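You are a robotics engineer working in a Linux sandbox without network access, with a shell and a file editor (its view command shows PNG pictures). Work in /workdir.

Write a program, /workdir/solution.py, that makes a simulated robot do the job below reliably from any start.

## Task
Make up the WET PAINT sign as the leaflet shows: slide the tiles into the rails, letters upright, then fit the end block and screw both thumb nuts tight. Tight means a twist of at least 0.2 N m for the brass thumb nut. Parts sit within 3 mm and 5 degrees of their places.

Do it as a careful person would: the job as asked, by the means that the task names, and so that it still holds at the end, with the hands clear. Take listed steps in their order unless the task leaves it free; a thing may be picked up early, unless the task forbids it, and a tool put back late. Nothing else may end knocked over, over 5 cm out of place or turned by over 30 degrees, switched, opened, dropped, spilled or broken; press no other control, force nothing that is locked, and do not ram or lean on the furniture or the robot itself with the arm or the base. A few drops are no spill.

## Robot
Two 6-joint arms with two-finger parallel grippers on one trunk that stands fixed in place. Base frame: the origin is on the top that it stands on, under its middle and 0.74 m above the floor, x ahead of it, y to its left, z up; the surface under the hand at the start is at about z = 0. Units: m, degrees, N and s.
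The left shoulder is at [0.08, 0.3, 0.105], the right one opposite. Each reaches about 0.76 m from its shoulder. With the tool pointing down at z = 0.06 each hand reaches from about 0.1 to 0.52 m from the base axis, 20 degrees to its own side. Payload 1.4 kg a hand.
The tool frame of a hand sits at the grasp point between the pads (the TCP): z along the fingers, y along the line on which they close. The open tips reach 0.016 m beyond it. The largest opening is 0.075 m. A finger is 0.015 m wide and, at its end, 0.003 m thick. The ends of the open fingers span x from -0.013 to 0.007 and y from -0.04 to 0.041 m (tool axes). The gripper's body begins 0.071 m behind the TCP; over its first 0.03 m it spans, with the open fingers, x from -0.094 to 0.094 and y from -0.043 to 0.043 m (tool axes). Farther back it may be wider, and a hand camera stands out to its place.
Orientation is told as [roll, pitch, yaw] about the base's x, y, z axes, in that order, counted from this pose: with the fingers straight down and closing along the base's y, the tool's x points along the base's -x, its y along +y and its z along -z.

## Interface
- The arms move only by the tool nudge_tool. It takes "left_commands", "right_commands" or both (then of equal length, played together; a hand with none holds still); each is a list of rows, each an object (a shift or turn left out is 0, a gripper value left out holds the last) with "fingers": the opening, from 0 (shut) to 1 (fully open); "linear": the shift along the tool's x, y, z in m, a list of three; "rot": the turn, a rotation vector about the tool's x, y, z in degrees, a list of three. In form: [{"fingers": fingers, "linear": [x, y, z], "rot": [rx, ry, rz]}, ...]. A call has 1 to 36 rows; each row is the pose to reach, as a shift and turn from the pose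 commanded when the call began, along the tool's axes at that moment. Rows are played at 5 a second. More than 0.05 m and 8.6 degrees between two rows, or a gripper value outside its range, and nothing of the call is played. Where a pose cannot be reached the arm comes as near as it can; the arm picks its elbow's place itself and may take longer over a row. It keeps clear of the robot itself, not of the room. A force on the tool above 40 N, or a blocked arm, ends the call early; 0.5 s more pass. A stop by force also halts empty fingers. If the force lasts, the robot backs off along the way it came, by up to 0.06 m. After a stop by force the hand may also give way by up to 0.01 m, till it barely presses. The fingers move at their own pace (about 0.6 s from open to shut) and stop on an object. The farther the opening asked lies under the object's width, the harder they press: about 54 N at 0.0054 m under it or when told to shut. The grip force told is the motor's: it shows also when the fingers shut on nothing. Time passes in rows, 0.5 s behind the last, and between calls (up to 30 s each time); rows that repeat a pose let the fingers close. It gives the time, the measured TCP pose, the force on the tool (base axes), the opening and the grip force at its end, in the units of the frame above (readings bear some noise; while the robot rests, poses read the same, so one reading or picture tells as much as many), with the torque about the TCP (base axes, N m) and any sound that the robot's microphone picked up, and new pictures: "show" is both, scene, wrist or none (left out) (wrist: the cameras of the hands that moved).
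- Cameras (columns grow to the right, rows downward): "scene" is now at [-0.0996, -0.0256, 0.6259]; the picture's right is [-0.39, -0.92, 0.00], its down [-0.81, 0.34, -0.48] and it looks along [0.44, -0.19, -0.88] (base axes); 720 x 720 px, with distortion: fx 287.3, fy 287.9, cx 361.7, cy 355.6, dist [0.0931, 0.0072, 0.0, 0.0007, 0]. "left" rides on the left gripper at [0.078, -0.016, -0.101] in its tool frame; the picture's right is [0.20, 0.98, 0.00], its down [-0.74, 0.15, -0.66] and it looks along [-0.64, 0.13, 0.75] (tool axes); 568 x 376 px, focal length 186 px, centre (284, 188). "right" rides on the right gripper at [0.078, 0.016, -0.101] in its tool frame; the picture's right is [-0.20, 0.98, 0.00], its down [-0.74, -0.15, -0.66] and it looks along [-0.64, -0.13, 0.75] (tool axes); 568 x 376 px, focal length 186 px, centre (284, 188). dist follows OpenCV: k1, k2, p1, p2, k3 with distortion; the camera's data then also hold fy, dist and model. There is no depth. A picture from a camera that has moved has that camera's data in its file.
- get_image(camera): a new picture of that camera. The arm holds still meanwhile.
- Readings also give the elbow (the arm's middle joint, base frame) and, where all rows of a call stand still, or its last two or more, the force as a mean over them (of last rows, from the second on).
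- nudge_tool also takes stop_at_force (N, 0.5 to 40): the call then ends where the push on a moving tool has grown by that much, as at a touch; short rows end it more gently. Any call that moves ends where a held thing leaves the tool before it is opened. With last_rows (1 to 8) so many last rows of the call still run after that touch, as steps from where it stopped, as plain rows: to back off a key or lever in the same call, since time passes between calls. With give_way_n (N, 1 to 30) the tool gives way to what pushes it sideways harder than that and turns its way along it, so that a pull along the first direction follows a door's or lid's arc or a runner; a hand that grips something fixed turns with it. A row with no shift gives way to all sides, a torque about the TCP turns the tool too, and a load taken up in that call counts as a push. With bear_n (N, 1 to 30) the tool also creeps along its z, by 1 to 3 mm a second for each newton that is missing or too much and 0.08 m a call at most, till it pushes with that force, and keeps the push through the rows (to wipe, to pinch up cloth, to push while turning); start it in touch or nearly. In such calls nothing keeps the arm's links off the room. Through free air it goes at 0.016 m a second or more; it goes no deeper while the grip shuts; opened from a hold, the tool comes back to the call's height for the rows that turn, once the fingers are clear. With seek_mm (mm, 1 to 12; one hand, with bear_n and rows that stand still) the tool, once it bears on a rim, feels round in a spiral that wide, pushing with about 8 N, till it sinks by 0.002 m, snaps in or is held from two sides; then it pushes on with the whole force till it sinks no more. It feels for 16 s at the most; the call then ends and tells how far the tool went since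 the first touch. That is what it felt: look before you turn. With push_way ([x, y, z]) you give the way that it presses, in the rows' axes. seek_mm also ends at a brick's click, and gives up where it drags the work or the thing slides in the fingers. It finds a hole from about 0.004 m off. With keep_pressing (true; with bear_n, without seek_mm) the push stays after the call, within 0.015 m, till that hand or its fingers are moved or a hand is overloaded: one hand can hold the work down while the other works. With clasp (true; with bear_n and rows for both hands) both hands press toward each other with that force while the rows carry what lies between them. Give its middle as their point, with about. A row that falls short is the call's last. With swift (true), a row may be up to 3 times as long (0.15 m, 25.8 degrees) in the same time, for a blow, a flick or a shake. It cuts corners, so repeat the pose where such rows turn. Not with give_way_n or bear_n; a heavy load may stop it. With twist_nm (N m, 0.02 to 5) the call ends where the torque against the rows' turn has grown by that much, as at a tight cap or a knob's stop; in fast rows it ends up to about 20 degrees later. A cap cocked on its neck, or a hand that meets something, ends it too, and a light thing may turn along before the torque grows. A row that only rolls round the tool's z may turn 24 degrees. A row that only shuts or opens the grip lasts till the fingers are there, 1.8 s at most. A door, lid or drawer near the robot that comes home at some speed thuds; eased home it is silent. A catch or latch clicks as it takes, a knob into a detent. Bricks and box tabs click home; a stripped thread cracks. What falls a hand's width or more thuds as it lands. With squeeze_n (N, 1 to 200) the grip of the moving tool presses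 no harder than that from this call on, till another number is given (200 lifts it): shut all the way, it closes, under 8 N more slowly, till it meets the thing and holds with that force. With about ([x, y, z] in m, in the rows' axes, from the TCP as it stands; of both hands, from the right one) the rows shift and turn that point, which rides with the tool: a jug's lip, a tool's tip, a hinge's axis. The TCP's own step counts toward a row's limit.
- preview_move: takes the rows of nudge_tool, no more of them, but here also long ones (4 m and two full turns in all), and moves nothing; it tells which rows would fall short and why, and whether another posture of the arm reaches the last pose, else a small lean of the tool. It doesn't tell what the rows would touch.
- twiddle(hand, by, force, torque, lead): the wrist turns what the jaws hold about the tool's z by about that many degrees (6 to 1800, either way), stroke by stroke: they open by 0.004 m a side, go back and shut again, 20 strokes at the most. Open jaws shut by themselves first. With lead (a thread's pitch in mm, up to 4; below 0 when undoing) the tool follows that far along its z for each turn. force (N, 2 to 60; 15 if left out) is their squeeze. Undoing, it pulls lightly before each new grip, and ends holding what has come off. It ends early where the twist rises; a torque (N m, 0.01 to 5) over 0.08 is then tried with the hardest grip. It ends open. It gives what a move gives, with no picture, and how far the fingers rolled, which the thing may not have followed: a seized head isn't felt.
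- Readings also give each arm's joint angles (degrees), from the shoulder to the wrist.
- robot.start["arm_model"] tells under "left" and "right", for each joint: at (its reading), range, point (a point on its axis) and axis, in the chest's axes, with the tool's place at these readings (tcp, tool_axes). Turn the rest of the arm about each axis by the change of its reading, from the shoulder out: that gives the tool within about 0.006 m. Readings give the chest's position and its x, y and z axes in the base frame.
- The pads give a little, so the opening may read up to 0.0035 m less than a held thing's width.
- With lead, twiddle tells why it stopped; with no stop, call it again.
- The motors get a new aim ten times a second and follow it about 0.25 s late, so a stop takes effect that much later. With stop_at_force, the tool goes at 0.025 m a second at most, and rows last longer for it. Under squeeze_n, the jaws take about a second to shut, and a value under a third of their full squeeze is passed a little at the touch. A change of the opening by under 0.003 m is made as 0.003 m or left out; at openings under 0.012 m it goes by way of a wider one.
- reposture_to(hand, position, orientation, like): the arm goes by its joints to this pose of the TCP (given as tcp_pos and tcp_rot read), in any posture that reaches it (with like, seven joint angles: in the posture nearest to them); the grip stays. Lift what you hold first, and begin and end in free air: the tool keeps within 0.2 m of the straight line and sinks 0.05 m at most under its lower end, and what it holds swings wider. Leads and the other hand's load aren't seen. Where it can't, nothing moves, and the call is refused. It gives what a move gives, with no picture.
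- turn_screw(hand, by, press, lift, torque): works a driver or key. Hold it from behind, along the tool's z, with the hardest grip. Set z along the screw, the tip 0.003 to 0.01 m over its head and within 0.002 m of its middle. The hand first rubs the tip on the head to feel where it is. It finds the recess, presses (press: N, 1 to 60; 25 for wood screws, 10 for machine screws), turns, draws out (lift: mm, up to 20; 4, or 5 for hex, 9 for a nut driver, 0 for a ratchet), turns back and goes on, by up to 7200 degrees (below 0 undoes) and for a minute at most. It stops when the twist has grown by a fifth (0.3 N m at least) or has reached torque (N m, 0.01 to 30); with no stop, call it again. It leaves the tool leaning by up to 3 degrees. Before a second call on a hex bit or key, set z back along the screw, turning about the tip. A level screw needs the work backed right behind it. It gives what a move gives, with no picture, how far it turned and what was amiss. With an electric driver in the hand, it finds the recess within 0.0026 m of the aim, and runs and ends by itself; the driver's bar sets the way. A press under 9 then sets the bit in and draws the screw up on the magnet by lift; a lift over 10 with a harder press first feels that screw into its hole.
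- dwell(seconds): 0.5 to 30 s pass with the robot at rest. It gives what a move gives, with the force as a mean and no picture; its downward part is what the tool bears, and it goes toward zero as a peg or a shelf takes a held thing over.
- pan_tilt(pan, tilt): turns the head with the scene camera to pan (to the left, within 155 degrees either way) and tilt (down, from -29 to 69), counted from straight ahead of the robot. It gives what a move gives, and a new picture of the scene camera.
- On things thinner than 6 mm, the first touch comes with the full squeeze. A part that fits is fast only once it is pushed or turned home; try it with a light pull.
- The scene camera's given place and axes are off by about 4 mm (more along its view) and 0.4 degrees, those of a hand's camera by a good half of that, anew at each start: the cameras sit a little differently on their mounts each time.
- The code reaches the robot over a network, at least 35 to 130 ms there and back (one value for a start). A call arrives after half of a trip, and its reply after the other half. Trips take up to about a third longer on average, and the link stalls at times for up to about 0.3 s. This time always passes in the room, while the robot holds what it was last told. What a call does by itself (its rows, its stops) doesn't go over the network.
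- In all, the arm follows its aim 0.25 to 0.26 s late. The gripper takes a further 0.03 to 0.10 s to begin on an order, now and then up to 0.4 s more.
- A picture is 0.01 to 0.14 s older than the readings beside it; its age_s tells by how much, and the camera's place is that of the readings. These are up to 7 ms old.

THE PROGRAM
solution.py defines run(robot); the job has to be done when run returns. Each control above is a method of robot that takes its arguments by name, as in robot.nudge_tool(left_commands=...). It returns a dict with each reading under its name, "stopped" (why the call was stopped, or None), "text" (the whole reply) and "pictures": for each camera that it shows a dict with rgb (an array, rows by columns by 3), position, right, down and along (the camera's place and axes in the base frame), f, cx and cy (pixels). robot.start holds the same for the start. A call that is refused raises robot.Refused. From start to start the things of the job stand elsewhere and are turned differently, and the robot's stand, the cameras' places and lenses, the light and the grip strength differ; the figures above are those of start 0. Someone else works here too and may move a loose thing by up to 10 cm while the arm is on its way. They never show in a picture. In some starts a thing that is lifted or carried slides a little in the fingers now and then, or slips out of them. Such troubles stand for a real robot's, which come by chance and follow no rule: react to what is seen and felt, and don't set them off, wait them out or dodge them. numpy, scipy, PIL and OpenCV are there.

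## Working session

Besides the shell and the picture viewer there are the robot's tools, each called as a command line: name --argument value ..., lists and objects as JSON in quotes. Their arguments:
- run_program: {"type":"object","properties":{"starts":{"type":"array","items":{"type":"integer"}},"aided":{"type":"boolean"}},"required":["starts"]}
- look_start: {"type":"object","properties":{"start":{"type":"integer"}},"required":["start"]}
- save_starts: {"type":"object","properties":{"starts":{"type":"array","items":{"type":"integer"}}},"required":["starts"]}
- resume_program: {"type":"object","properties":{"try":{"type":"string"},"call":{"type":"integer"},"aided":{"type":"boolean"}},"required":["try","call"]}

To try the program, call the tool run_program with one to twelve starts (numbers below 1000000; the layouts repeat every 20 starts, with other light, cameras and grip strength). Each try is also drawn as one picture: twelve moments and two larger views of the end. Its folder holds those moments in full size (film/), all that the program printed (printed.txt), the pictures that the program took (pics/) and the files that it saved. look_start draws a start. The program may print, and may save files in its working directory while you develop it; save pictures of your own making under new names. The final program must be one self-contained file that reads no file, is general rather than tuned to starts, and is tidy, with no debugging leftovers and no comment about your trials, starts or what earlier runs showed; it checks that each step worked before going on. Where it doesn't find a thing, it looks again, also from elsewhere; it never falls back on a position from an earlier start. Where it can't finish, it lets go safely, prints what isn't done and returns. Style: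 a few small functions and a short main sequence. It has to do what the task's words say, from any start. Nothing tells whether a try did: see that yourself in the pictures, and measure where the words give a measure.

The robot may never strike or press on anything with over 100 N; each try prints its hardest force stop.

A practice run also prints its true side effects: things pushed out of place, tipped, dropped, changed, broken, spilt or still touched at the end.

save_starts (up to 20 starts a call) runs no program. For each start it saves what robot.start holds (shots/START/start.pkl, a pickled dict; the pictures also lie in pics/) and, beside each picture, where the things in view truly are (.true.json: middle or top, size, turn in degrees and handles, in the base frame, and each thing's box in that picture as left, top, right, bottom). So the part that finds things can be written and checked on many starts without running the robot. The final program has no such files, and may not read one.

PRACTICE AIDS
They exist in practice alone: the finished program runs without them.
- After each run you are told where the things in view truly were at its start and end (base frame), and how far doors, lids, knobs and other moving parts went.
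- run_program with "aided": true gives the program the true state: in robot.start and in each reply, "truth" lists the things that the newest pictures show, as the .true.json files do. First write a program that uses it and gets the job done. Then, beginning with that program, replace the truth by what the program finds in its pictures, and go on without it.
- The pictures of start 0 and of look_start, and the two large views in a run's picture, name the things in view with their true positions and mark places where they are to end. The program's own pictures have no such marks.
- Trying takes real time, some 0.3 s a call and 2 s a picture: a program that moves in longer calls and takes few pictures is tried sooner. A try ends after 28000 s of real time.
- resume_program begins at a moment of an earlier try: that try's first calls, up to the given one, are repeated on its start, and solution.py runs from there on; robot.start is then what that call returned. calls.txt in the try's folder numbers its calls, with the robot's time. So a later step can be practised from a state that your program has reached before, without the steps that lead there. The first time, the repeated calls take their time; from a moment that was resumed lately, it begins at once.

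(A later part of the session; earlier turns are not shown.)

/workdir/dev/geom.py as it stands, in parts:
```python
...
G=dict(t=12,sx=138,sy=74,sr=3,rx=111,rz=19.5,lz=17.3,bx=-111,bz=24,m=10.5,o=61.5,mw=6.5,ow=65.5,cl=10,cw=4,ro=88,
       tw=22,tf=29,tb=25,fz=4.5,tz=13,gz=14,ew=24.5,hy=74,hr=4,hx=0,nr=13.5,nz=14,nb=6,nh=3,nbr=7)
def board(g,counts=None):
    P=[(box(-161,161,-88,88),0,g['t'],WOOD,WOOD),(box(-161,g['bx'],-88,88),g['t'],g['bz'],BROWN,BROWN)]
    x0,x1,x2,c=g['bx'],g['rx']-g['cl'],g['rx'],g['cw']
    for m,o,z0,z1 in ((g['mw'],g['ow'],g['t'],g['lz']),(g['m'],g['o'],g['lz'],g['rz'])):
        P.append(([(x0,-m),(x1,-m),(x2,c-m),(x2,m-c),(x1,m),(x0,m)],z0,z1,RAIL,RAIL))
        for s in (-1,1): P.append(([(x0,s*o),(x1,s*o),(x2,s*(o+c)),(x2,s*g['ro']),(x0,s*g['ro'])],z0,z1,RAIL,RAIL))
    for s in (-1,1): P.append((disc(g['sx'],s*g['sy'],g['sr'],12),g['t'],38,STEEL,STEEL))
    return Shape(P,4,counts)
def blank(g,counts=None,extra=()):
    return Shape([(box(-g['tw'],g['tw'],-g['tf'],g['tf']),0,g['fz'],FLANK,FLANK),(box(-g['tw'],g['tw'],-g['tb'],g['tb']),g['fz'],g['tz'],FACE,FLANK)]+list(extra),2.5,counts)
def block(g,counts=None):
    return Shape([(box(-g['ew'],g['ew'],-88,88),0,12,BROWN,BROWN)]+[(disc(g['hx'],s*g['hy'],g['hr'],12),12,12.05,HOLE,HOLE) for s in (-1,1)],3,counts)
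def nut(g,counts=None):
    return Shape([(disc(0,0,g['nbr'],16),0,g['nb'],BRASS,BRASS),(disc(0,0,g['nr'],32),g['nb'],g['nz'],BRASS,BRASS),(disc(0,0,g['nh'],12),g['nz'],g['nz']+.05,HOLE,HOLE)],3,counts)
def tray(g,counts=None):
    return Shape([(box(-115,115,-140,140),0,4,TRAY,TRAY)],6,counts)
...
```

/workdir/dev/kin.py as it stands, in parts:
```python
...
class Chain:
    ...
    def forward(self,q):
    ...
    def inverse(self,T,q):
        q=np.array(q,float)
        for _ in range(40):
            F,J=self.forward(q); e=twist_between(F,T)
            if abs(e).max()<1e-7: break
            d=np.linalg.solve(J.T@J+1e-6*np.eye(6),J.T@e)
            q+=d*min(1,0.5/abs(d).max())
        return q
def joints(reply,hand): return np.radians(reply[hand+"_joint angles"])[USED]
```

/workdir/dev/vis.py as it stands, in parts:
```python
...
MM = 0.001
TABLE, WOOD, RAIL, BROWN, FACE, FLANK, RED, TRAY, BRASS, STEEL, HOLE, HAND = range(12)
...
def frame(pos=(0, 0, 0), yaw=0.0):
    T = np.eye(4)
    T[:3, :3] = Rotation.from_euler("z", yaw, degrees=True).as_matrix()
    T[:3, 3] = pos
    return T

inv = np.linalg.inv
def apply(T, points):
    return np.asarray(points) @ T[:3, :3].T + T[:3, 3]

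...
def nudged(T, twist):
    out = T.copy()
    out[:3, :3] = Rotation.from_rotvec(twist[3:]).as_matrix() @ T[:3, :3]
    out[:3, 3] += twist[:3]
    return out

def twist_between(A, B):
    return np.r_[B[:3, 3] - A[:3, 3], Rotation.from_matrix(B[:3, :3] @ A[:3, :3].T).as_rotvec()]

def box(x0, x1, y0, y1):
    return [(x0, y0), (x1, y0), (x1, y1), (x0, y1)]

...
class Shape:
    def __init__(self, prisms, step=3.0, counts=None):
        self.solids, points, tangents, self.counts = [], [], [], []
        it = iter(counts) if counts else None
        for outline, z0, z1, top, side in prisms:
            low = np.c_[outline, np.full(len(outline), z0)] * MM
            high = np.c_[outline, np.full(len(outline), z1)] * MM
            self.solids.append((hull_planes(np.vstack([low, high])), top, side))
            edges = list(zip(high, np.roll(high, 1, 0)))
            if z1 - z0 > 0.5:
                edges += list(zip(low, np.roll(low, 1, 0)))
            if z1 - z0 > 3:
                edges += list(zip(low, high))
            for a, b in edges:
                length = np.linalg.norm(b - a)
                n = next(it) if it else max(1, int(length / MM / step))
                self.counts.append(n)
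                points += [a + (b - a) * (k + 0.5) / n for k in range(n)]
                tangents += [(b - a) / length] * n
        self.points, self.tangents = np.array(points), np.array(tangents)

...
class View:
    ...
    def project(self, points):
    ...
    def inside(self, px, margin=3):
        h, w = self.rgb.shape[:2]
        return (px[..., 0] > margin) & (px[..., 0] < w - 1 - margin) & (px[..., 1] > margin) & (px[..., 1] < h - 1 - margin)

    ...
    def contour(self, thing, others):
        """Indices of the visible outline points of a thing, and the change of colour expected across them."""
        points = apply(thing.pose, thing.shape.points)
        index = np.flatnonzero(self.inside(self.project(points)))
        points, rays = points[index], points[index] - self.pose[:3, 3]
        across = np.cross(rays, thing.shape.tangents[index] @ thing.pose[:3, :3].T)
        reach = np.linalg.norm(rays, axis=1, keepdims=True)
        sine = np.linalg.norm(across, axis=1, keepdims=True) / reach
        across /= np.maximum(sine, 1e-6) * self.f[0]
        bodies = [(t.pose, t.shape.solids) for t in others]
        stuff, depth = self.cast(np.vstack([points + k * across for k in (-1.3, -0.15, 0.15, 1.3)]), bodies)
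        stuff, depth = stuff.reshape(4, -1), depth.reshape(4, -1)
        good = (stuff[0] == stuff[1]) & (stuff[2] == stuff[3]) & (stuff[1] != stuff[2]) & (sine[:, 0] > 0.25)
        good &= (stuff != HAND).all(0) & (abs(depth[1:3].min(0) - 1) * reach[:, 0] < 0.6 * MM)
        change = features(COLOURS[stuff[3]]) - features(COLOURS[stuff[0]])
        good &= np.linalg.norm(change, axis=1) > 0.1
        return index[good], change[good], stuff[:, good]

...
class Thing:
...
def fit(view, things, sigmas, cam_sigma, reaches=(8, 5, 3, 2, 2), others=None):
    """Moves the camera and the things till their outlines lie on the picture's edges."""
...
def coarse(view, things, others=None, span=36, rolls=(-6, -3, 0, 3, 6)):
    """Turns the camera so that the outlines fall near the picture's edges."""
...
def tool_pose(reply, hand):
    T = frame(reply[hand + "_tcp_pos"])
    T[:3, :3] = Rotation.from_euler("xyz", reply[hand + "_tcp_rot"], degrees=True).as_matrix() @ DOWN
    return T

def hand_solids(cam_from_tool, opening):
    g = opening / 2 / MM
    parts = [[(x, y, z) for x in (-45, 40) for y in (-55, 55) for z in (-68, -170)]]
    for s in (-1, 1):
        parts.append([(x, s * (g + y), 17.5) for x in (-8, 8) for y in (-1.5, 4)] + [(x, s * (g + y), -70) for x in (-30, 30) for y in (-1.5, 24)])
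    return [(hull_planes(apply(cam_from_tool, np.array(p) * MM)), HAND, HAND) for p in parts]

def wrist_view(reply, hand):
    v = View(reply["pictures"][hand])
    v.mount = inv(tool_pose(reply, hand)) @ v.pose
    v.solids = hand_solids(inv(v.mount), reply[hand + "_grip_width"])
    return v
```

```bash
cd /workdir/dev; python3 - <<'E'
import re
s=open('vis.py').read()
s=s.replace("(-1.3, -0.15, 0.15, 1.3)","(-1.2, -0.05, 0.05, 1.2)").replace("< 0.6 * MM)","< 2 * MM)")
s=s.replace("""parts = [[(x, y, z) for x in (-45, 40) for y in (-55, 55) for z in (-68, -170)]]""","""parts = [[(x, y, z) for x in (-40, 22) for y in (-48, 48) for z in (-69, -170)]]""")
s=s.replace("""[(x, s * (g + y), 17.5) for x in (-8, 8) for y in (-1.5, 4)] + [(x, s * (g + y), -70) for x in (-30, 30) for y in (-1.5, 24)]""","""[(x, s * (g + y), 18) for x in (-8, 8) for y in (-1.5, 4)] + [(x, s * (g + y), -70) for x in (-24, 20) for y in (-1.5, 24)]""")
open('vis.py','w').write(s)
E
cat > data.py <<'E'
from geom import *
import pickle,time,sys
np.set_printoptions(precision=2,suppress=True,linewidth=200)
def things_from(truth,S):
    out=[]
    for x in truth:
        n=x['name']
        k='board' if 'board' in n else 'tray' if 'tray' in n else 'block' if n=='end block' else 'nut' if 'nut' in n else ('*' if 'diamond' in n else n.split()[1].upper()) if 'tile' in n else None
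        if k is None: continue
        out.append(Thing(S.get(k,S['blank']),frame((*x['centre'][:2],x['foot_top_z'][0]),x['yaw']),k))
    return out
def shapes(g): return dict(board=board(g),blank=blank(g),block=block(g),nut=nut(g),tray=tray(g))
if __name__=='__main__':
    S=shapes(G); D=[]
    for run in sys.argv[1:]:
        L=pickle.load(open(f'../runs/{run}/log.pkl','rb'))
        for i,(h,r) in enumerate(L):
            if h=='scene': continue
            v=wrist_view(r,h); T0=v.pose.copy()
            al=things_from(r['truth'],S)
            th=[t for t in al if t.name!='tray' and np.linalg.norm(t.pose[:3,3]-T0[:3,3])<.36]
            sc=coarse(v,th,al)
            sup,found,H=fit(v,th,[np.r_[4e-4,4e-4,1e-4,1e-4,1e-4,.006]]*len(th),np.r_[[.02]*3,[.1]*3],others=al)
            d=twist_between(T0@inv(v.mount),v.pose@inv(v.mount)); sup=np.array(sup)
            q=(sup[:,0]@sup[:,1])/sup[:,0].sum()
            print(run,i,h,round(sc,2),int(sup[:,0].sum()),round(q,2),d[:3]*1000,np.degrees(d[3:]))
            D.append(dict(run=run,i=i,h=h,cam=v.pose,mount=v.mount,things=[(t.name,t.pose,s) for t,s in zip(th,sup)],trays=[t.pose for t in al if t.name=='tray'],q=q))
    pickle.dump(D,open('D.pkl','wb'))
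E
time python3 data.py 003_start3 004_start10 004_start13 > d.txt; awk 'NR%3==0' d.txt
```

```text
003_start3 2 right 0.22 387 0.58 [-7.38 18.3  -0.24] [ 5.37 -2.39  3.87]
003_start3 5 right 0.27 402 0.9 [-12.82  28.65  -8.44] [ 5.07 -3.77  3.48]
003_start3 8 right 0.41 581 0.83 [ 0.99 -3.27  6.09] [-1.74 -6.78  3.18]
003_start3 11 right 0.37 443 0.76 [-5.73 -8.19  8.93] [-0.45 -6.62  2.86]
004_start10 2 left 0.33 352 0.95 [-0.25  1.78 -4.39] [ 1.49 -1.04 -1.66]
004_start10 5 left 0.4 278 0.89 [ 1.13  3.23 -3.23] [ 1.26 -1.2  -1.66]
004_start10 8 left 0.39 506 0.71 [-3.39 -4.68 -0.15] [ 0.79  1.1  -1.79]
004_start10 11 left 0.45 143 0.57 [-2.1  -6.44 -1.2 ] [ 0.03  1.47 -1.88]
004_start10 14 left 0.42 144 0.67 [-2.59 -7.73  1.93] [-0.84  2.11 -1.53]
004_start10 17 left 0.41 443 0.88 [-4.7  -0.12  1.05] [ 0.89 -0.1  -1.37]
004_start10 20 right 0.33 361 0.85 [  6.38  -7.59 -10.2 ] [-1.68  2.59 -0.59]
004_start10 23 right 0.34 299 0.83 [-1.63 -5.35 -4.66] [-0.21  2.87 -0.15]
004_start10 26 right 0.33 246 0.8 [-2.49 -4.84 -3.61] [-0.12  2.48 -0.18]
004_start10 29 right 0.39 510 0.7 [-2.29  2.14  0.62] [4.31 0.45 0.08]
004_start10 32 right 0.42 314 0.87 [-0.56  0.98 -1.11] [ 3.08  2.22 -0.09]
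004_start10 35 right 0.34 534 0.68 [ 0.07  3.61 -0.47] [ 2.77  0.69 -0.24]
004_start13 2 left 0.37 420 0.83 [-2.4   5.3  -2.57] [3.03 0.63 1.47]
004_start13 5 left 0.39 459 0.76 [-5.58  2.6   4.4 ] [0.58 1.11 0.89]
004_start13 8 left 0.42 560 0.7 [-5.32  1.05  3.24] [0.87 0.74 0.57]
004_start13 11 left 0.44 317 0.74 [-0.12 -2.53  2.74] [0.41 2.46 1.18]
004_start13 14 left 0.46 570 0.76 [-4.27  0.62  3.09] [0.99 0.75 0.74]
004_start13 17 right 0.35 431 0.88 [1.97 2.82 2.54] [ 0.78 -2.4  -3.07]
004_start13 20 right 0.35 563 0.75 [-2.99  3.14  2.64] [ 0.81 -2.41 -3.56]
004_start13 23 right 0.39 448 0.76 [ 1.71 -7.04  6.01] [-0.68 -2.91 -3.13]
004_start13 26 right 0.26 91 0.88 [ -0.96 -10.76   7.6 ] [-2.   -1.27 -3.15]
004_start13 29 right 0.37 571 0.79 [-0.25 -7.27  4.47] [-0.35 -3.73 -3.27]
004_start13 32 right 0.26 137 0.75 [-0.02 -9.02  2.28] [-1.34 -2.76 -2.99]
real	0m36.858s
user	0m48.410s
sys	0m0.176s
```

```bash
cd /workdir/dev; cat > ba.py <<'E'
from data import *
import geom, json
D=pickle.load(open('D.pkl','rb')); Ls={r:pickle.load(open(f'../runs/{r}/log.pkl','rb')) for r in {d['run'] for d in D}}
g=dict(G); mk=dict(board=board,blank=blank,block=block,nut=nut)
if hasattr(geom,'GLYPHS'):
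    for k in geom.GLYPHS: mk[k]=(lambda k:lambda g,c=None:geom.tile(g,k,c))(k)
keys=sorted(g)
D=[d for d in D if d['q']>.68][int(sys.argv[2])::int(sys.argv[1])]
V=[]
for d in D:
    v=wrist_view(Ls[d['run']][d['i']][1],d['h']); v.pose=d['cam']; V.append(v)
for it in range(int(sys.argv[3])):
    S={k:f(g) for k,f in mk.items()}; S['tray']=tray(g)
    dP={k:np.stack([(f({**g,p:g[p]+.01},S[k].counts).points-S[k].points)/.01 for p in keys],-1) for k,f in mk.items()}
    HH=np.eye(len(keys))/1.0**2; gg=np.zeros(len(keys)); qs=[]
    for d,v in zip(D,V):
        th=[Thing(S.get(n,S['blank']),T,n) for n,T,s in d['things']]
        al=th+[Thing(S['tray'],T) for T in d['trays']]
        sg=[np.r_[1e-3,1e-3,5e-5,1e-4,1e-4,.02]]*len(th); cs=np.r_[[.02]*3,[.1]*3]
        sup,found,H=fit(v,th,sg,cs,reaches=(3,2),others=al)
        d['things']=[(t.name,t.pose,s) for t,s in zip(th,sup)]; d['cam']=v.pose
        sup=np.array(sup); qs.append([sup[:,0]@sup[:,1]/sup[:,0].sum(),sup[:,0]@np.minimum(sup[:,2],1)/sup[:,0].sum()])
        n6=6*(len(th)+1); N=n6+len(keys); H=np.zeros((N,N)); b=np.zeros(N); H[:n6,:n6]=np.diag(1/np.concatenate([cs]+sg)**2)
        for k,(t,f) in enumerate(zip(th,found)):
            if f is None: continue
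            index,target,n,strength=f
            P=apply(t.pose,t.shape.points[index]); px=v.project(P); r=((target-px)*n).sum(1)
            grad=np.stack([((v.project(P+1e-6*e)-px)*n).sum(1) for e in np.eye(3)],1)/1e-6
            J=np.zeros((len(r),N)); J[:,:6]=-np.c_[grad,np.cross(P-v.pose[:3,3],grad)]; J[:,6*k+6:6*k+12]=np.c_[grad,np.cross(P-t.pose[:3,3],grad)]
            J[:,n6:]=np.einsum('nk,nkp->np',grad@t.pose[:3,:3],dP[t.name if t.name in dP else 'blank'][index])
            w=np.clip(strength/.3,0,1)**2/(1+(r/1.)**2)**2
            H+=J.T@(J*w[:,None]); b+=J.T@(w*r)
        A=np.linalg.solve(H[:n6,:n6],H[:n6,n6:])
        HH+=H[n6:,n6:]-H[n6:,:n6]@A; gg+=b[n6:]-A.T@b[:n6]
    st=np.linalg.solve(HH,gg); sd=np.sqrt(np.diag(np.linalg.inv(HH)))
    for p,s in zip(keys,st): g[p]+=s*1.2
    print(it,np.mean(qs,0),abs(st).max())
print(' '.join(f'{p}={g[p]:.2f}({s:.2f})' for p,s in zip(keys,sd)))
pickle.dump((D,g),open('D2.pkl','wb'))
E
time python3 ba.py 1 0 5
cat > rect.py <<'E'
from data import *
D,g=pickle.load(open('D2.pkl','rb')); Ls={r:pickle.load(open(f'../runs/{r}/log.pkl','rb')) for r in {d['run'] for d in D}}
acc={}
xs=np.arange(-25,25,.125)+.0625; ys=np.arange(28,-28,-.125)-.0625
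X,Y=np.meshgrid(xs,ys)
for d in D:
    v=wrist_view(Ls[d['run']][d['i']][1],d['h']); v.pose=d['cam']
    for n,T,s in d['things']:
        if len(n)>1 or s[0]<55 or s[1]<.7: continue
        P=apply(T,np.dstack([X,Y,X*0+14])*MM); px=v.project(P)
        if not v.inside(px).all(): continue
        ray=v.pose[:3,3]-T[:3,3]; w=(ray[2]/np.linalg.norm(ray))**6/np.linalg.norm(ray)**4
        im=cv2.remap(v.rgb,px[...,0].astype(np.float32),px[...,1].astype(np.float32),cv2.INTER_CUBIC)
        a=acc.setdefault(n,[0,0,0]); a[0]=a[0]+im*w; a[1]+=w; a[2]+=1
ims=[]
for n,a in sorted(acc.items()):
    im=np.clip(a[0]/a[1],0,255).astype(np.uint8); red=im[...,0].astype(float)-im[...,1]
    m=(red>.5*np.percentile(red,99)).astype(np.uint8)
    im=im[:,:,::-1].copy()
    for c in cv2.findContours(m,cv2.RETR_LIST,cv2.CHAIN_APPROX_NONE)[0]:
        if len(c)>30:
            p=cv2.approxPolyDP(c,3,True)[:,0]; print(n,a[2],[(round(float(xs[x]),1),round(float(ys[y]),1)) for x,y in p])
    ims.append(im)
while len(ims)%4: ims.append(ims[0]*0)
cv2.imwrite('../tmp/v.png',cv2.resize(np.vstack([np.hstack(ims[k:k+4]) for k in range(0,len(ims),4)]),None,fx=.7,fy=.7))
E
python3 rect.py
```

```text
0 [0.82 0.3 ] 1.5315435600567586
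1 [0.88 0.25] 0.45253661455405536
2 [0.89 0.23] 0.24903869815404645
3 [0.89 0.23] 0.23945026513347045
4 [0.89 0.23] 0.3121441004835511
bx=-111.61(0.13) bz=23.95(0.20) cl=9.22(0.46) cw=3.20(0.17) ew=24.15(0.07) fz=3.36(0.15) gz=14.00(1.00) hr=3.45(0.06) hx=-0.23(0.10) hy=74.23(0.10) lz=17.45(0.18) m=10.51(0.03) mw=6.39(0.43) nb=3.93(0.30) nbr=6.79(0.71) nh=2.89(0.20) nr=13.13(0.06) nz=13.91(0.28) o=61.75(0.05) ow=65.57(0.18) ro=88.28(0.06) rx=111.44(0.09) rz=20.15(0.15) sr=2.70(0.04) sx=137.37(0.08) sy=74.28(0.07) t=12.93(0.15) tb=24.17(0.03) tf=29.17(0.04) tw=22.17(0.02) tz=10.51(0.06)
* 28 [(0.1, 12.1), (-2.2, 10.7), (-8.8, 2.3), (-10.1, -0.2), (-7.6, -4.4), (-1.9, -11.6), (-0.4, -12.6), (0.4, -12.3), (3.2, -9.2), (9.4, -0.4), (8.9, 1.4), (1.9, 10.4)]
A 18 [(-0.6, 9.1), (0.2, 8.9), (0.9, 7.8), (3.6, -0.3), (3.4, -2.6), (1.8, -3.7), (-3.1, -3.6), (-4.4, -2.3), (-2.1, 6.9)]
A 18 [(-3.2, 17.2), (-4.8, 14.7), (-14.2, -14.9), (-14.4, -17.7), (-12.4, -18.6), (-9.9, -18.1), (-8.8, -16.3), (-7.3, -11.6), (-5.9, -9.7), (-4.6, -9.2), (4.4, -9.3), (6.2, -10.7), (8.9, -17.7), (10.3, -18.3), (13.2, -18.1), (13.8, -17.2), (13.7, -15.6), (3.7, 15.9), (1.6, 17.6)]
E 14 [(-13.7, 17.7), (-14.4, 16.2), (-14.6, -15.9), (-13.9, -17.9), (-12.2, -18.4), (14.3, -18.1), (15.1, -15.9), (14.8, -13.8), (14.1, -13.1), (-5.1, -12.8), (-6.3, -12.4), (-7.3, -10.6), (-7.2, -4.4), (-6.1, -3.2), (10.4, -2.8), (11.9, -2.2), (12.3, -0.9), (12.2, 1.6), (10.8, 2.7), (-3.7, 2.8), (-6.3, 3.3), (-7.2, 4.4), (-7.2, 9.9), (-6.7, 11.4), (-4.3, 12.3), (12.4, 12.6), (13.6, 13.2), (13.9, 14.2), (13.6, 17.2), (12.1, 17.9), (-8.4, 18.2)]
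I 14 [(-0.1, 17.8), (-2.6, 17.3), (-3.1, 15.9), (-3.2, -16.1), (-2.1, -18.2), (1.6, -18.4), (3.7, -17.4), (3.8, 15.6), (2.8, 17.4)]
N 12 [(14.7, 17.6), (10.2, 17.8), (9.1, 16.6), (8.9, -5.9), (8.3, -7.4), (6.2, -5.4), (-6.4, 16.7), (-8.1, 17.8), (-13.9, 17.8), (-14.8, 17.3), (-15.3, 14.8), (-15.3, -16.4), (-14.7, -17.9), (-10.6, -18.2), (-9.2, -16.9), (-9.1, 3.7), (-8.3, 6.7), (-5.7, 3.8), (6.4, -17.8), (11.4, -18.4), (13.9, -18.3), (14.9, -17.7), (15.2, 16.6)]
P 12 [(-6.6, 11.8), (-2.6, 12.8), (2.8, 12.7), (5.7, 11.8), (7.4, 10.2), (8.2, 8.3), (8.3, 5.7), (7.6, 3.4), (5.8, 1.6), (3.3, 0.4), (-3.4, 0.2), (-5.7, 0.7), (-6.8, 1.9), (-7.1, 10.1)]
P 12 [(11.1, 15.7), (7.2, 17.4), (3.2, 18.1), (-11.9, 17.9), (-13.7, 16.9), (-14.1, -15.1), (-13.1, -17.4), (-9.2, -17.8), (-7.2, -16.4), (-6.8, -6.9), (-5.9, -5.8), (6.7, -4.7), (10.1, -3.3), (13.1, -0.8), (15.2, 3.1), (15.7, 7.8), (14.3, 12.3)]
T 28 [(-13.6, 18.2), (-14.8, 16.6), (-14.8, 14.6), (-14.1, 13.3), (-5.2, 12.8), (-3.6, 11.4), (-3.2, -16.7), (-1.7, -17.9), (2.7, -17.8), (3.7, -16.3), (3.9, 11.4), (5.4, 12.8), (13.4, 13.1), (14.8, 13.6), (15.3, 15.1), (15.1, 17.1), (14.2, 17.9)]
W 13 [(-17.4, 17.4), (-18.2, 15.9), (-12.4, -14.7), (-11.4, -17.3), (-10.3, -18.1), (-6.9, -18.1), (-5.4, -17.1), (-2.1, 0.3), (-0.9, 4.2), (-0.1, 4.9), (1.4, 1.4), (5.1, -16.6), (7.1, -17.9), (10.7, -17.4), (11.7, -15.8), (17.4, 14.7), (17.2, 16.7), (15.2, 17.6), (13.3, 16.2), (10.1, -2.1), (8.9, -5.3), (8.1, -5.8), (6.4, -1.8), (2.9, 16.2), (1.6, 17.7), (-1.3, 17.8), (-2.4, 17.3), (-3.6, 15.2), (-6.9, -3.3), (-7.7, -5.4), (-8.6, -5.8), (-10.1, -2.1), (-13.6, 16.4), (-15.2, 17.7)]
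real	0m34.061s
user	0m52.488s
sys	0m1.218s
```

View /workdir/tmp/v.png

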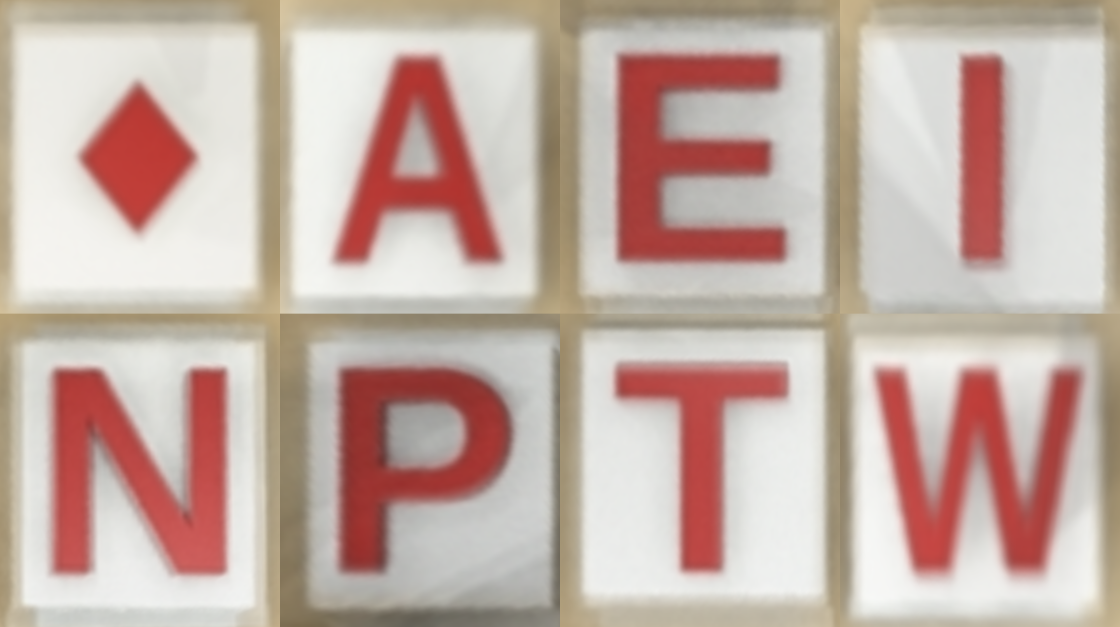

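```bash
cd /workdir/dev; cat >> geom.py <<'E'
G.update(bx=-111.6,bz=24,cl=9.2,cw=3.2,ew=24.15,fz=3.4,hr=3.45,hx=0,hy=74.2,lz=17.4,m=10.5,nb=4,nr=13.15,o=61.75,ro=88.2,rx=111.4,rz=20.1,sr=2.7,sx=137.4,sy=74.2,t=12.9,tb=24.15,tf=29.15,tw=22.15,tz=11,gz=13,
 gh=18,dx=10.5,dy=14,Iw=3.6,Tw=15.2,Ts=3.7,Ty=12.2,E0=-14.8,E1=-7.3,Et=13.8,Em=12.1,Eb=14.8,Eh=2.9,N0=15.4,N1=8.7,N2=6.7,
 A0=14.9,A1=8.6,A2=3.6,Ay0=-9.1,Ay1=-3.5,Aw=2.2,W0=18.3,W1=13,W2=11.7,W3=5.6,W4=2.8,W5=2.2,W6=7,P0=-14.4,P1=-7,Py0=-5.2,Py1=.4,P2=15.6,P3=8.2)
def mirror(p): return [(-x,y) for x,y in p]
def glyph(g,k):
    h=g['gh']
    if k=='*': return [[(0,g['dy']),(-g['dx'],0),(0,-g['dy']),(g['dx'],0)]]
    if k=='I': return [box(-g['Iw'],g['Iw'],-h,h)]
    if k=='T': return [box(-g['Ts'],g['Ts'],-h,h),box(-g['Tw'],g['Tw'],g['Ty'],h)]
    if k=='E': return [box(g['E0'],g['E1'],-h,h),box(g['E0'],g['Et'],g['Ty'],h),box(g['E0'],g['Em'],-g['Eh'],g['Eh']),box(g['E0'],g['Eb'],-h,-g['Ty'])]
    if k=='N': return [box(-g['N0'],-g['N1'],-h,h),box(g['N1'],g['N0'],-h,h),[(-g['N0'],h),(-g['N2'],h),(g['N0'],-h),(g['N2'],-h)]]
    if k=='A':
        leg=[(g['A0'],-h),(g['A1'],-h),(-g['Aw'],h),(g['A2'],h)]
        return [leg,mirror(leg),box(-8,8,g['Ay0'],g['Ay1'])]
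    if k=='W':
        a=[(g['W0'],h),(g['W1'],h),(g['W6'],-h),(g['W2'],-h)]; b=[(g['W4'],h),(-g['W5'],h),(g['W3'],-h),(g['W2']-1.5,-h)]
        return [a,b,mirror(a),mirror(b)]
    if k=='P':
        y0,y1,t,o,i=g['Py0'],g['Py1'],g['Ty'],g['P2'],g['P3']; m=(y0+h)/2
        return [box(g['P0'],g['P1'],-h,h),[(-8,h),(5,h),(10.5,16.2),(14,12.5),(4,t),(-8,t)],[(4,t),(14,12.5),(o,m),(i,m+2)],[(i,m-2),(i,m+2),(o,m),(13.6,0),(4,y1)],[(-8,y0),(4,y0),(10,-3.5),(13.6,0),(4,y1),(-8,y1)]]
GLYPHS='*ITENAWP'
def tile(g,k,counts=None): return blank(g,counts,[(p,g['tz'],g['gz'],RED,RED) for p in glyph(g,k)])
E
sed -i "s/^def shapes(g): return dict(board=board(g),blank=blank(g),block=block(g),nut=nut(g),tray=tray(g))/def shapes(g): return dict(board=board(g),blank=blank(g),block=block(g),nut=nut(g),tray=tray(g),**{k:tile(g,k) for k in GLYPHS})/" data.py
sed -i 's/if z1 - z0 > 3:/if z1 - z0 > 3.2 and top != RED:/' vis.py
python3 data.py 003_start3 004_start10 004_start13 > d.txt; time python3 ba.py 1 0 7
```

```text
0 [0.9  0.28] 0.8578119545300622
1 [0.91 0.24] 0.11152808131148963
2 [0.91 0.24] 0.11349751265870937
3 [0.91 0.24] 0.0385323475267046
4 [0.91 0.24] 0.05535366520215606
5 [0.91 0.23] 0.16228460500125175
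6 [0.9  0.23] 0.049129064367440474
A0=15.17(0.10) A1=9.17(0.11) A2=3.58(0.10) Aw=1.15(0.17) Ay0=-8.54(0.14) Ay1=-3.38(0.16) E0=-15.02(0.07) E1=-7.54(0.10) Eb=14.85(0.17) Eh=2.82(0.07) Em=12.18(0.17) Et=13.77(0.17) Iw=3.62(0.06) N0=15.40(0.04) N1=8.94(0.05) N2=7.52(0.09) P0=-15.08(0.08) P1=-7.83(0.09) P2=15.19(0.19) P3=7.90(0.32) Py0=-5.30(0.10) Py1=0.48(0.11) Ts=3.56(0.03) Tw=15.27(0.08) Ty=12.79(0.04) W0=18.69(0.09) W1=13.43(0.10) W2=11.48(0.08) W3=5.22(0.10) W4=2.83(0.08) W5=1.18(0.18) W6=7.21(0.19) bx=-111.59(0.13) bz=24.14(0.20) cl=9.17(0.46) cw=3.21(0.17) dx=10.59(0.09) dy=13.47(0.12) ew=24.24(0.06) fz=3.40(0.13) gh=18.33(0.03) gz=12.94(0.07) hr=3.46(0.06) hx=-0.27(0.10) hy=74.23(0.09) lz=17.57(0.18) m=10.51(0.03) mw=6.42(0.44) nb=3.75(0.29) nbr=6.50(0.79) nh=2.90(0.20) nr=13.14(0.06) nz=13.77(0.28) o=61.78(0.05) ow=65.52(0.18) ro=88.31(0.06) rx=111.51(0.09) rz=20.27(0.15) sr=2.81(0.04) sx=137.27(0.08) sy=74.32(0.07) t=13.11(0.15) tb=24.13(0.02) tf=29.09(0.04) tw=22.11(0.02) tz=10.62(0.06)
real	1m19.683s
user	2m13.791s
sys	0m1.074s
```

```bash
cd /workdir/dev; cat > armfit.py <<'E'
from data import *
from kin import *
from scipy.optimize import least_squares
D=pickle.load(open('D.pkl','rb')); Ls={r:pickle.load(open(f'../runs/{r}/log.pkl','rb')) for r in {d['run'] for d in D}}
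for run in ['004_start10','004_start13']:
  start=Ls[run][0][1]
  MOV=pickle.load(open(f'../runs/{run}/mov.pkl','rb'))
  for h in ['left','right']:
    ch=Chain(start,h); ds=[d for d in D if d['run']==run and d['h']==h and d['q']>.75]
    rs=[Ls[run][d['i']][1] for d in ds]; Q=[joints(r,h) for r in rs]
    e=np.array([twist_between(ch.forward(q)[0],tool_pose(r,h)) for q,r in zip(Q,rs)])
    print(run,h,len(ds),'fk err',abs(e[:,:3]).max(0)*1000,np.degrees(abs(e[:,3:]).max(0)))
    ts=[m[3]['time'] for m in MOV if m[0]==h]; qs=[joints(m[3],h) for m in MOV if m[0]==h]
    SG=[np.sign(q-qs[ts.index(r['time'])-1]) for q,r in zip(Q,rs)]
    def grav(q):
        T,J=ch.forward(q); ms=[(ch.pts[2],1.5,1),(ch.pts[3],1.0,2),((ch.pts[5]+T[:3,3])/2*.5+ch.pts[5]*.5,1.0,5)]
        return np.array([sum(m*9.8*np.cross(ch.axs[j],p-ch.pts[j])[2]*-1 for p,m,k in ms if j<=k) for j in range(6)])
    GR=[grav(q) for q in Q]
    def res(x,mode):
        out=[]
        for d,q,r,sg,gr in zip(ds,Q,rs,SG,GR):
            dq=x[:6].copy()
            if mode>=2: dq+=x[12:18]*gr
            if mode>=3: dq+=x[18:24]*sg
            T=ch.forward(q+dq)[0]@inv(ch.forward(q)[0])@tool_pose(r,h)
            M=nudged(d['mount'],x[6:12]) if mode>=1 else d['mount']
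            e=twist_between(T,d['cam']@inv(M)); out.append(np.r_[e[:3]*1000,np.degrees(e[3:])*3])
        return np.r_[np.concatenate(out),x[:6]/.1,x[6:9]/.002,x[9:12]/.004,x[12:18]/.01,x[18:24]/.01]
    for mode in range(4):
        r=least_squares(res,np.zeros(24),args=(mode,),loss='soft_l1'); f=r.fun[:-24].reshape(-1,6)
        print(' ',mode,'rms',np.sqrt((f**2).mean(0))/[1,1,1,3,3,3],'off',np.degrees(r.x[:6]),'mount',r.x[6:9]*1000,np.degrees(r.x[9:12]),'sag',np.degrees(r.x[12:18]) if mode>1 else '','bl',np.degrees(r.x[18:]) if mode>2 else '')
E
python3 armfit.py
cat > fric.py <<'E'
from data import *
from kin import *
run=sys.argv[1]; h=sys.argv[2]
start=pickle.load(open(f'../runs/{run}/log.pkl','rb'))[0][1]
MOV=[m for m in pickle.load(open(f'../runs/{run}/mov.pkl','rb')) if m[0]==h]
ch=Chain(start,h); qp=None
for _,p,R,r in MOV[int(sys.argv[3]):]:
    q=joints(r,h); T=frame(p); T[:3,:3]=R
    Tr=tool_pose(r,h); qr=ch.inverse(Tr,q); qc=ch.inverse(T,q)
    print((p*1000).round(0),(Tr[:3,3]-p)*1000,'lag',np.degrees(qc-qr),'moved',np.degrees(qr-qp).round(1) if qp is not None else '',r[h+'_contact_force'])
    qp=qr
E
python3 fric.py 004_start13 right 8
```

```text
004_start10 left 19 fk err [0.4  0.48 0.48] [0.15 0.09 0.1 ]
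  0 rms [1.46 1.96 1.26 0.43 0.66 0.23] off [ 0.48 -0.08  0.73 -0.09  0.82 -1.42] mount [0. 0. 0.] [0. 0. 0.] sag  bl 
  1 rms [1.31 1.37 1.29 0.42 0.55 0.23] off [ 0.45 -0.06  0.95 -0.81  0.84 -1.47] mount [ 2.16  0.01 -1.47] [-0.42  0.29 -0.02] sag  bl 
  2 rms [1.23 1.09 1.22 0.42 0.48 0.23] off [ 0.52 -0.24  2.47 -0.61  1.14 -1.4 ] mount [ 1.44 -0.14 -0.94] [-0.33  0.05 -0.01] sag [-0.    0.02 -0.31 -0.26 -3.83 -0.03] bl 
  3 rms [0.94 1.21 1.11 0.4  0.49 0.16] off [ 0.5  -0.3   2.71 -0.57  1.18 -1.4 ] mount [ 1.02 -0.48 -0.92] [-0.29  0.04 -0.  ] sag [ 0.    0.02 -0.35 -0.32 -3.9  -0.03] bl [-0.13  0.02  0.07 -0.02 -0.03 -0.  ]
004_start10 right 17 fk err [0.61 0.64 0.72] [0.09 0.12 0.12]
  0 rms [2.12 3.26 1.71 0.47 0.28 0.18] off [-1.03  1.98 -2.12  2.36 -2.1  -0.85] mount [0. 0. 0.] [0. 0. 0.] sag  bl 
  1 rms [2.22 3.43 1.7  0.46 0.28 0.18] off [-0.87  1.85 -1.98  2.3  -2.13 -0.7 ] mount [-1.6  -0.65  0.09] [0.05 0.05 0.02] sag  bl 
  2 rms [2.29 3.4  1.68 0.46 0.27 0.18] off [-0.86  1.54 -1.49  2.25 -2.13 -0.7 ] mount [-1.74 -0.6   0.11] [0.05 0.08 0.02] sag [-0.    0.03 -0.08  0.1   0.21  0.01] bl 
  3 rms [2.23 3.35 1.71 0.46 0.24 0.1 ] off [-0.91  1.27 -0.75  2.24 -2.16 -0.68] mount [-1.99 -0.24  0.38] [0.03 0.1  0.01] sag [-0.    0.05 -0.22 -0.02  0.16  0.01] bl [-0.12 -0.05  0.01 -0.06 -0.07 -0.04]
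004_start13 left 14 fk err [0.37 0.4  0.55] [0.1 0.1 0.1]
  0 rms [1.42 3.89 1.68 0.39 0.27 0.16] off [-0.01  0.4  -0.99  2.07  0.82  0.99] mount [0. 0. 0.] [0. 0. 0.] sag  bl 
  1 rms [1.04 2.22 1.31 0.41 0.25 0.16] off [-0.16  1.1  -1.69  1.94  0.87  0.83] mount [ 3.77  2.7  -0.58] [-0.    0.03 -0.05] sag  bl 
  2 rms [1.01 2.23 1.31 0.4  0.25 0.16] off [-0.16  1.06 -1.95  1.96  0.89  0.83] mount [ 3.77  2.64 -0.58] [ 0.    0.04 -0.05] sag [-0.    0.    0.06  0.34 -0.01  0.  ] bl 
  3 rms [0.78 1.87 1.28 0.42 0.18 0.13] off [-0.11  1.22 -2.41  2.21  0.86  0.86] mount [3.85 3.42 0.59] [ 0.    0.02 -0.05] sag [-0.   -0.    0.07  0.09  0.12  0.  ] bl [-0.17  0.05  0.07 -0.11  0.09 -0.04]
004_start13 right 18 fk err [0.46 0.47 0.51] [0.08 0.13 0.11]
  0 rms [4.45 3.53 2.64 0.39 0.43 0.23] off [-0.76 -1.54  0.56 -1.56 -0.2   2.51] mount [0. 0. 0.] [0. 0. 0.] sag  bl 
  1 rms [4.26 2.95 2.7  0.36 0.43 0.23] off [-0.51 -1.61  2.45 -3.15 -0.02  2.78] mount [-2.6   0.86 -7.67] [-0.33 -0.17 -0.02] sag  bl 
  2 rms [3.77 3.35 1.2  0.44 0.52 0.23] off [-0.49 -3.63  0.09 -2.1  -0.05  2.81] mount [-3.1   1.31 -2.28] [-0.23 -0.07 -0.03] sag [-0.    0.25  0.35  0.07  0.27  0.01] bl 
  3 rms [3.56 3.14 1.28 0.52 0.55 0.18] off [-0.49 -3.75 -0.32 -1.88 -0.08  2.84] mount [-3.46  0.91 -1.32] [-0.26 -0.11 -0.02] sag [0.   0.26 0.4  0.02 0.11 0.01] bl [-0.11  0.21  0.24 -0.14 -0.18 -0.01]
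[ 383. -238.  113.] [-78.47 -48.27   2.93] lag [  9.91  19.91 -21.7    2.61  -0.25  -5.76] moved  [1.5, 0.7, 0.0]
[ 452. -389.   90.] [-123.99  -61.59    2.6 ] lag [ 18.11  21.65 -28.85   7.57   0.33   2.41] moved [-32.2  12.4  -7.8  -2.9   1.8  23.8] [-1.9, 1.4, -1.0]
[ 445. -389.   90.] [-121.3   -61.34    3.66] lag [ 18.37  21.44 -28.28   7.8   -0.05   2.91] moved [-1.4  0.1 -0.2  3.6 -0.4 13. ] [-0.6, 0.7, -0.4]
[ 354. -451.   74.] [-134.4   -34.13    1.75] lag [ 23.43  17.53 -20.88   3.3   -0.21   7.49] moved [-20.1  -6.6  11.9  -4.2  -1.7 -29.8] [0.6, -0.9, -0.8]
[ 347. -450.  102.] [-135.55  -33.34    1.96] lag [ 25.28  17.48 -18.38   0.91   0.56   9.71] moved [-3.8 -7.5  0.8  2.5 -2.1  8.3] [1.2, -0.5, -0.2]
[ 429. -461.  112.] [-142.28  -55.12    5.51] lag [ 21.84  20.83 -27.14   7.1    0.9    5.99] moved [ 10.5  14.2 -18.4   4.9   4.2  19.1] [-2.4, 3.0, -1.1]
[ 429. -461.  122.] [-143.58  -55.24    4.91] lag [ 21.64  22.29 -29.97   9.     0.45   6.06] moved [ 0.7  1.3 -3.9  4.1  1.8  0.6] [1.8, -3.2, -0.5]
[ 383. -370.   84.] [-115.98  -44.08    1.86] lag [ 18.15  20.55 -22.96   2.73   0.17   1.88] moved [ 15.3 -13.7  23.9 -14.   -3.  -42.1] [0.2, -0.4, 0.0]
[ 376. -374.   89.] [-116.86  -42.57    0.4 ] lag [ 19.31  20.47 -22.94   3.     0.33   3.67] moved [-3.9 -0.6  0.3  2.3 -1.2  9.8] [-0.7, 1.0, -1.1]
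[ 398. -516.  100.] [-154.22  -43.82    0.21] lag [ 21.64  22.1  -33.29  11.78   0.41   5.59] moved [-16.   21.8 -27.5   5.9  -1.3 -52.6] [-1.6, 1.1, -0.3]
[ 390. -526.   94.] [-156.86  -38.93    0.04] lag [ 22.19  20.75 -31.07  10.52   1.05   6.47] moved [-2.4 -0.4  2.  -1.6  4.9 21.1] [1.7, -2.6, 0.1]
[ 268. -441.   84.] [-131.01  -10.53    0.63] lag [ 28.94  17.45 -15.88  -0.78  -0.07  13.19] moved [-12.2 -31.   34.9  -1.7  -1.9  16.9] [1.0, -0.6, 1.1]
[ 289. -427.  117.] [-129.69  -17.16    0.1 ] lag [ 24.99  19.12 -18.91  -0.1   -0.1    8.5 ] moved [ 13.4   3.   -9.7   7.9  -3.1 -35.3] [-1.2, 4.6, -2.9]
[ 360. -300.  100.] [-96.7 -40.5   2.7] lag [ 12.16  20.42 -21.9    1.69   0.19  -3.54] moved [43.5  5.4 -1.7 -5.8  2.1 10.6] [-0.7, -0.8, 0.0]
[ 361. -300.  100.] [-97.1 -40.9   2.7] lag [ 12.24  20.5  -22.05   1.77   0.19  -3.56] moved [-0.1  0.1 -0.1 -0.   0.   0. ] [-0.3, 0.4, 0.3]
[ 362. -300.  100.] [-97.4 -41.2   2.5] lag [ 12.28  20.46 -22.16   1.82   0.19  -3.52] moved [-0.   0.3 -0.2  0.  -0.  -0. ] [-0.6, 0.0, -1.4]
[ 363. -300.  100.] [-97.7 -41.2   2.4] lag [ 12.26  20.53 -22.33   1.92   0.19  -3.64] moved [ 0.   0.2 -0.1 -0.   0.   0.1] [-2.5, 0.1, -2.3]
[ 364. -300.  100.] [-97.1 -40.9   2.4] lag [ 12.12  20.33 -22.25   1.93   0.2   -3.78] moved [ 0.1  0.4 -0.4  0.1 -0.   0.1] [-1.3, -0.7, -0.6]
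[ 365. -300.  100.] [-97.5 -41.1   3. ] lag [ 12.13  20.61 -22.42   2.02   0.19  -3.77] moved [-0.  -0.1 -0.1 -0.   0.  -0. ] [-1.0, -0.1, -0.1]
[ 366. -300.  100.] [-97.8 -41.4   3. ] lag [ 12.18  20.58 -22.49   2.03   0.19  -3.82] moved [-0.1  0.3 -0.2  0.1 -0.   0. ] [-1.6, 0.5, -0.5]
[ 367. -300.  100.] [-98.4 -41.5   2.8] lag [ 12.18  20.71 -22.74   2.15   0.19  -3.82] moved [-0.   0.1 -0.  -0.1 -0.  -0. ] [-1.7, 0.2, -1.2]
[ 366. -300.  100.] [-97.4 -41.5   2.9] lag [ 12.18  20.49 -22.43   2.06   0.19  -3.82] moved [ 0. -0. -0.  0. -0.  0.] [-1.5, -0.3, -1.0]
[ 365. -300.  100.] [-96.  -41.5   2.6] lag [ 12.17  20.17 -22.12   2.06   0.19  -3.83] moved [ 0.   0.1 -0.  -0.1  0.   0. ] [0.5, -0.3, 0.9]
[ 364. -300.  100.] [-95.2 -41.2   2.4] lag [ 12.11  20.   -21.92   2.04   0.19  -3.89] moved [ 0.1 -0.1  0.1 -0.   0.   0.1] [1.9, -0.1, 0.5]
[ 363. -300.  100.] [-95.3 -40.8   2.3] lag [ 12.06  20.03 -21.89   1.98   0.19  -3.84] moved [ 0.1 -0.2  0.3 -0.  -0.  -0. ] [-2.5, -1.0, -1.0]
[ 362. -300.  100.] [-94.4 -40.8   2.6] lag [ 12.07  19.93 -21.63   1.92   0.19  -3.93] moved [-0.  -0.1  0.  -0.   0.   0.1] [2.8, -0.5, 0.7]
[ 361. -300.  100.] [-95.3 -40.4   2.6] lag [ 12.08  20.13 -21.74   1.82   0.19  -3.92] moved [-0.  -0.4  0.4  0.  -0.  -0. ] [0.9, 0.0, 0.9]
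[ 360. -300.  100.] [-94.9 -40.2   2.6] lag [ 12.07  20.14 -21.66   1.82   0.18  -4.03] moved [ 0.  -0.2  0.2 -0.1  0.   0.1] [2.2, 0.1, -0.1]
[ 360. -299.  100.] [-94.9 -41.2   2.6] lag [ 12.24  20.15 -21.66   1.82   0.18  -3.86] moved [0. 0. 0. 0. 0. 0.] [1.3, -0.2, 0.6]
[ 360. -298.  100.] [-94.8 -41.7   2.6] lag [ 12.27  20.15 -21.66   1.82   0.18  -3.73] moved [ 0.1  0.  -0.  -0.   0.   0. ] [0.6, -0.7, 0.0]
[ 360. -297.  100.] [-94.6 -41.5   2.5] lag [ 12.15  20.16 -21.69   1.85   0.18  -3.75] moved [ 0.3 -0.   0.  -0.   0.   0.2] [0.1, -0.6, 0.6]
[ 360. -296.  100.] [-94.3 -41.2   2.5] lag [ 12.01  20.15 -21.68   1.85   0.18  -3.89] moved [ 0.3  0.  -0.  -0.   0.   0.3] [-0.4, -0.5, 0.3]
[ 360. -295.  100.] [-94.  -40.6   2. ] lag [ 11.87  20.15 -21.8    1.97   0.27  -4.03] moved [ 0.3 -0.   0.1 -0.1 -0.1  0.3] [0.2, -0.4, 0.8]
[ 360. -294.  100.] [-94.  -41.1   2.1] lag [ 11.93  20.18 -21.81   1.95   0.27  -3.97] moved [ 0.1 -0.  -0.   0.   0.   0.1] [0.3, -0.3, 0.3]
[ 360. -293.  100.] [-93.4 -40.6   2.1] lag [ 11.73  20.12 -21.75   1.96   0.27  -4.17] moved [ 0.4  0.1 -0.1 -0.   0.   0.4] [0.3, -0.1, 1.1]
[ 360. -294.  100.] [-93.9 -40.4   2.1] lag [ 11.8   20.19 -21.82   1.95   0.27  -4.3 ] moved [-0.2 -0.1  0.1  0.  -0.  -0. ] [-0.4, 0.1, -1.0]
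[ 360. -295.  100.] [-93.8 -39.3   2.1] lag [ 11.61  20.17 -21.8    1.95   0.27  -4.49] moved [ 0.  0. -0. -0.  0.  0.] [0.3, -0.1, 0.0]
[ 360. -296.  100.] [-93.8 -39.    2.2] lag [ 11.6   20.14 -21.74   1.93   0.27  -4.5 ] moved [-0.2  0.  -0.   0.  -0.  -0.2] [0.4, 0.5, 0.0]
[ 360. -297.  100.] [-94.  -39.1   2.2] lag [ 11.62  20.13 -21.73   1.92   0.17  -4.48] moved [-0.2  0.  -0.   0.   0.1 -0.2] [0.8, 0.7, -0.2]
[ 360. -298.  100.] [-94.5 -39.3   2. ] lag [ 11.74  20.18 -21.82   1.96   0.17  -4.36] moved [-0.3 -0.1  0.1 -0.  -0.  -0.3] [0.4, 0.3, -0.5]
[ 360. -299.  100.] [-94.4 -38.3   2. ] lag [ 11.57  20.15 -21.8    1.96   0.17  -4.53] moved [ 0.  0. -0. -0.  0.  0.] [0.6, 0.6, -0.5]
[ 360. -300.  100.] [-95.  -39.6   2.5] lag [ 11.95  20.1  -21.65   1.77   0.18  -4.15] moved [-0.5  0.1 -0.1  0.2 -0.  -0.5] [-0.5, 0.6, -2.0]
[ 360. -300.  101.] [-93.9 -39.1   2.3] lag [ 11.75  20.17 -21.7    2.05   0.16  -4.25] moved [ 0.2 -0.1 -0.2 -0.1  0.   0.1] [-1.5, 0.2, -0.6]
[ 360. -300.  102.] [-94.9 -39.4   1.6] lag [ 11.89  20.17 -21.9    2.04   0.18  -4.21] moved [-0.1 -0.  -0.   0.2 -0.  -0. ] [-2.5, 0.2, -1.7]
[ 360. -300.  103.] [-94.8 -39.9   2. ] lag [ 12.    20.14 -21.77   1.94   0.18  -4.1 ] moved [-0.1  0.  -0.3  0.3 -0.  -0.1] [-0.6, 0.2, -0.8]
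[ 360. -300.  104.] [-94.6 -39.9   0.9] lag [ 11.99  20.18 -22.03   2.27   0.17  -4.11] moved [ 0.  -0.   0.1 -0.1  0.   0. ] [-0.2, 0.2, -1.2]
[ 360. -300.  105.] [-94.6 -40.2   1.1] lag [ 12.05  20.17 -21.98   2.22   0.17  -4.05] moved [-0.1 -0.  -0.3  0.3 -0.  -0.1] [0.3, 1.4, -1.3]
[ 360. -300.  106.] [-94.3 -40.6   1.7] lag [ 12.13  20.11 -21.78   2.08   0.17  -3.97] moved [-0.1  0.1 -0.4  0.4 -0.  -0.1] [0.5, 0.4, -0.9]
[ 360. -300.  107.] [-94.5 -40.4   1.2] lag [ 12.08  20.06 -21.86   2.11   0.18  -3.92] moved [ 0.   0.  -0.1  0.2 -0.  -0.1] [-0.5, -1.2, -1.1]
[ 360. -300.  106.] [-94.7 -41.    2.1] lag [ 12.24  20.09 -21.69   1.91   0.18  -3.86] moved [-0.2 -0.   0.  -0.  -0.  -0.1] [0.3, 0.7, -0.4]
[ 360. -300.  105.] [-94.5 -40.8   2.6] lag [ 12.17  20.06 -21.55   1.8    0.18  -3.83] moved [ 0.1  0.   0.1 -0.1 -0.  -0. ] [1.9, -0.5, 0.9]
[ 360. -300.  104.] [-94.7 -40.1   3.1] lag [ 12.01  20.14 -21.51   1.69   0.18  -3.89] moved [ 0.2 -0.1  0.2 -0.1  0.   0.1] [1.5, -1.4, 2.3]
[ 360. -300.  103.] [-95.1 -40.4   3.5] lag [ 12.11  20.12 -21.42   1.52   0.19  -3.89] moved [-0.1  0.   0.1 -0.1 -0.  -0. ] [1.0, -0.4, 0.2]
[ 360. -300.  102.] [-95.7 -39.7   3.4] lag [ 11.97  20.18 -21.52   1.46   0.19  -3.93] moved [ 0.1 -0.   0.3 -0.2 -0.   0. ] [0.1, 0.3, 1.3]
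[ 360. -300.  101.] [-96.  -40.5   2.3] lag [ 12.2   20.18 -21.78   1.72   0.19  -3.9 ] moved [-0.2  0.   0.5 -0.5 -0.  -0. ] [1.1, -0.2, 0.2]
[ 360. -300.  100.] [-95.3 -40.5   2.9] lag [ 12.14  20.22 -21.66   1.75   0.18  -3.86] moved [ 0.1 -0.   0.1 -0.3  0.  -0. ] [0.6, 0.5, 1.2]
[ 210. -500.  160.] [-147.5    9.5   -2. ] lag [ 32.55  14.03 -13.91   0.38   0.39  16.55] moved [-73.1  -4.6  -8.6  13.   -0.2 -23.1] [0.0, 0.9, -0.4]
```

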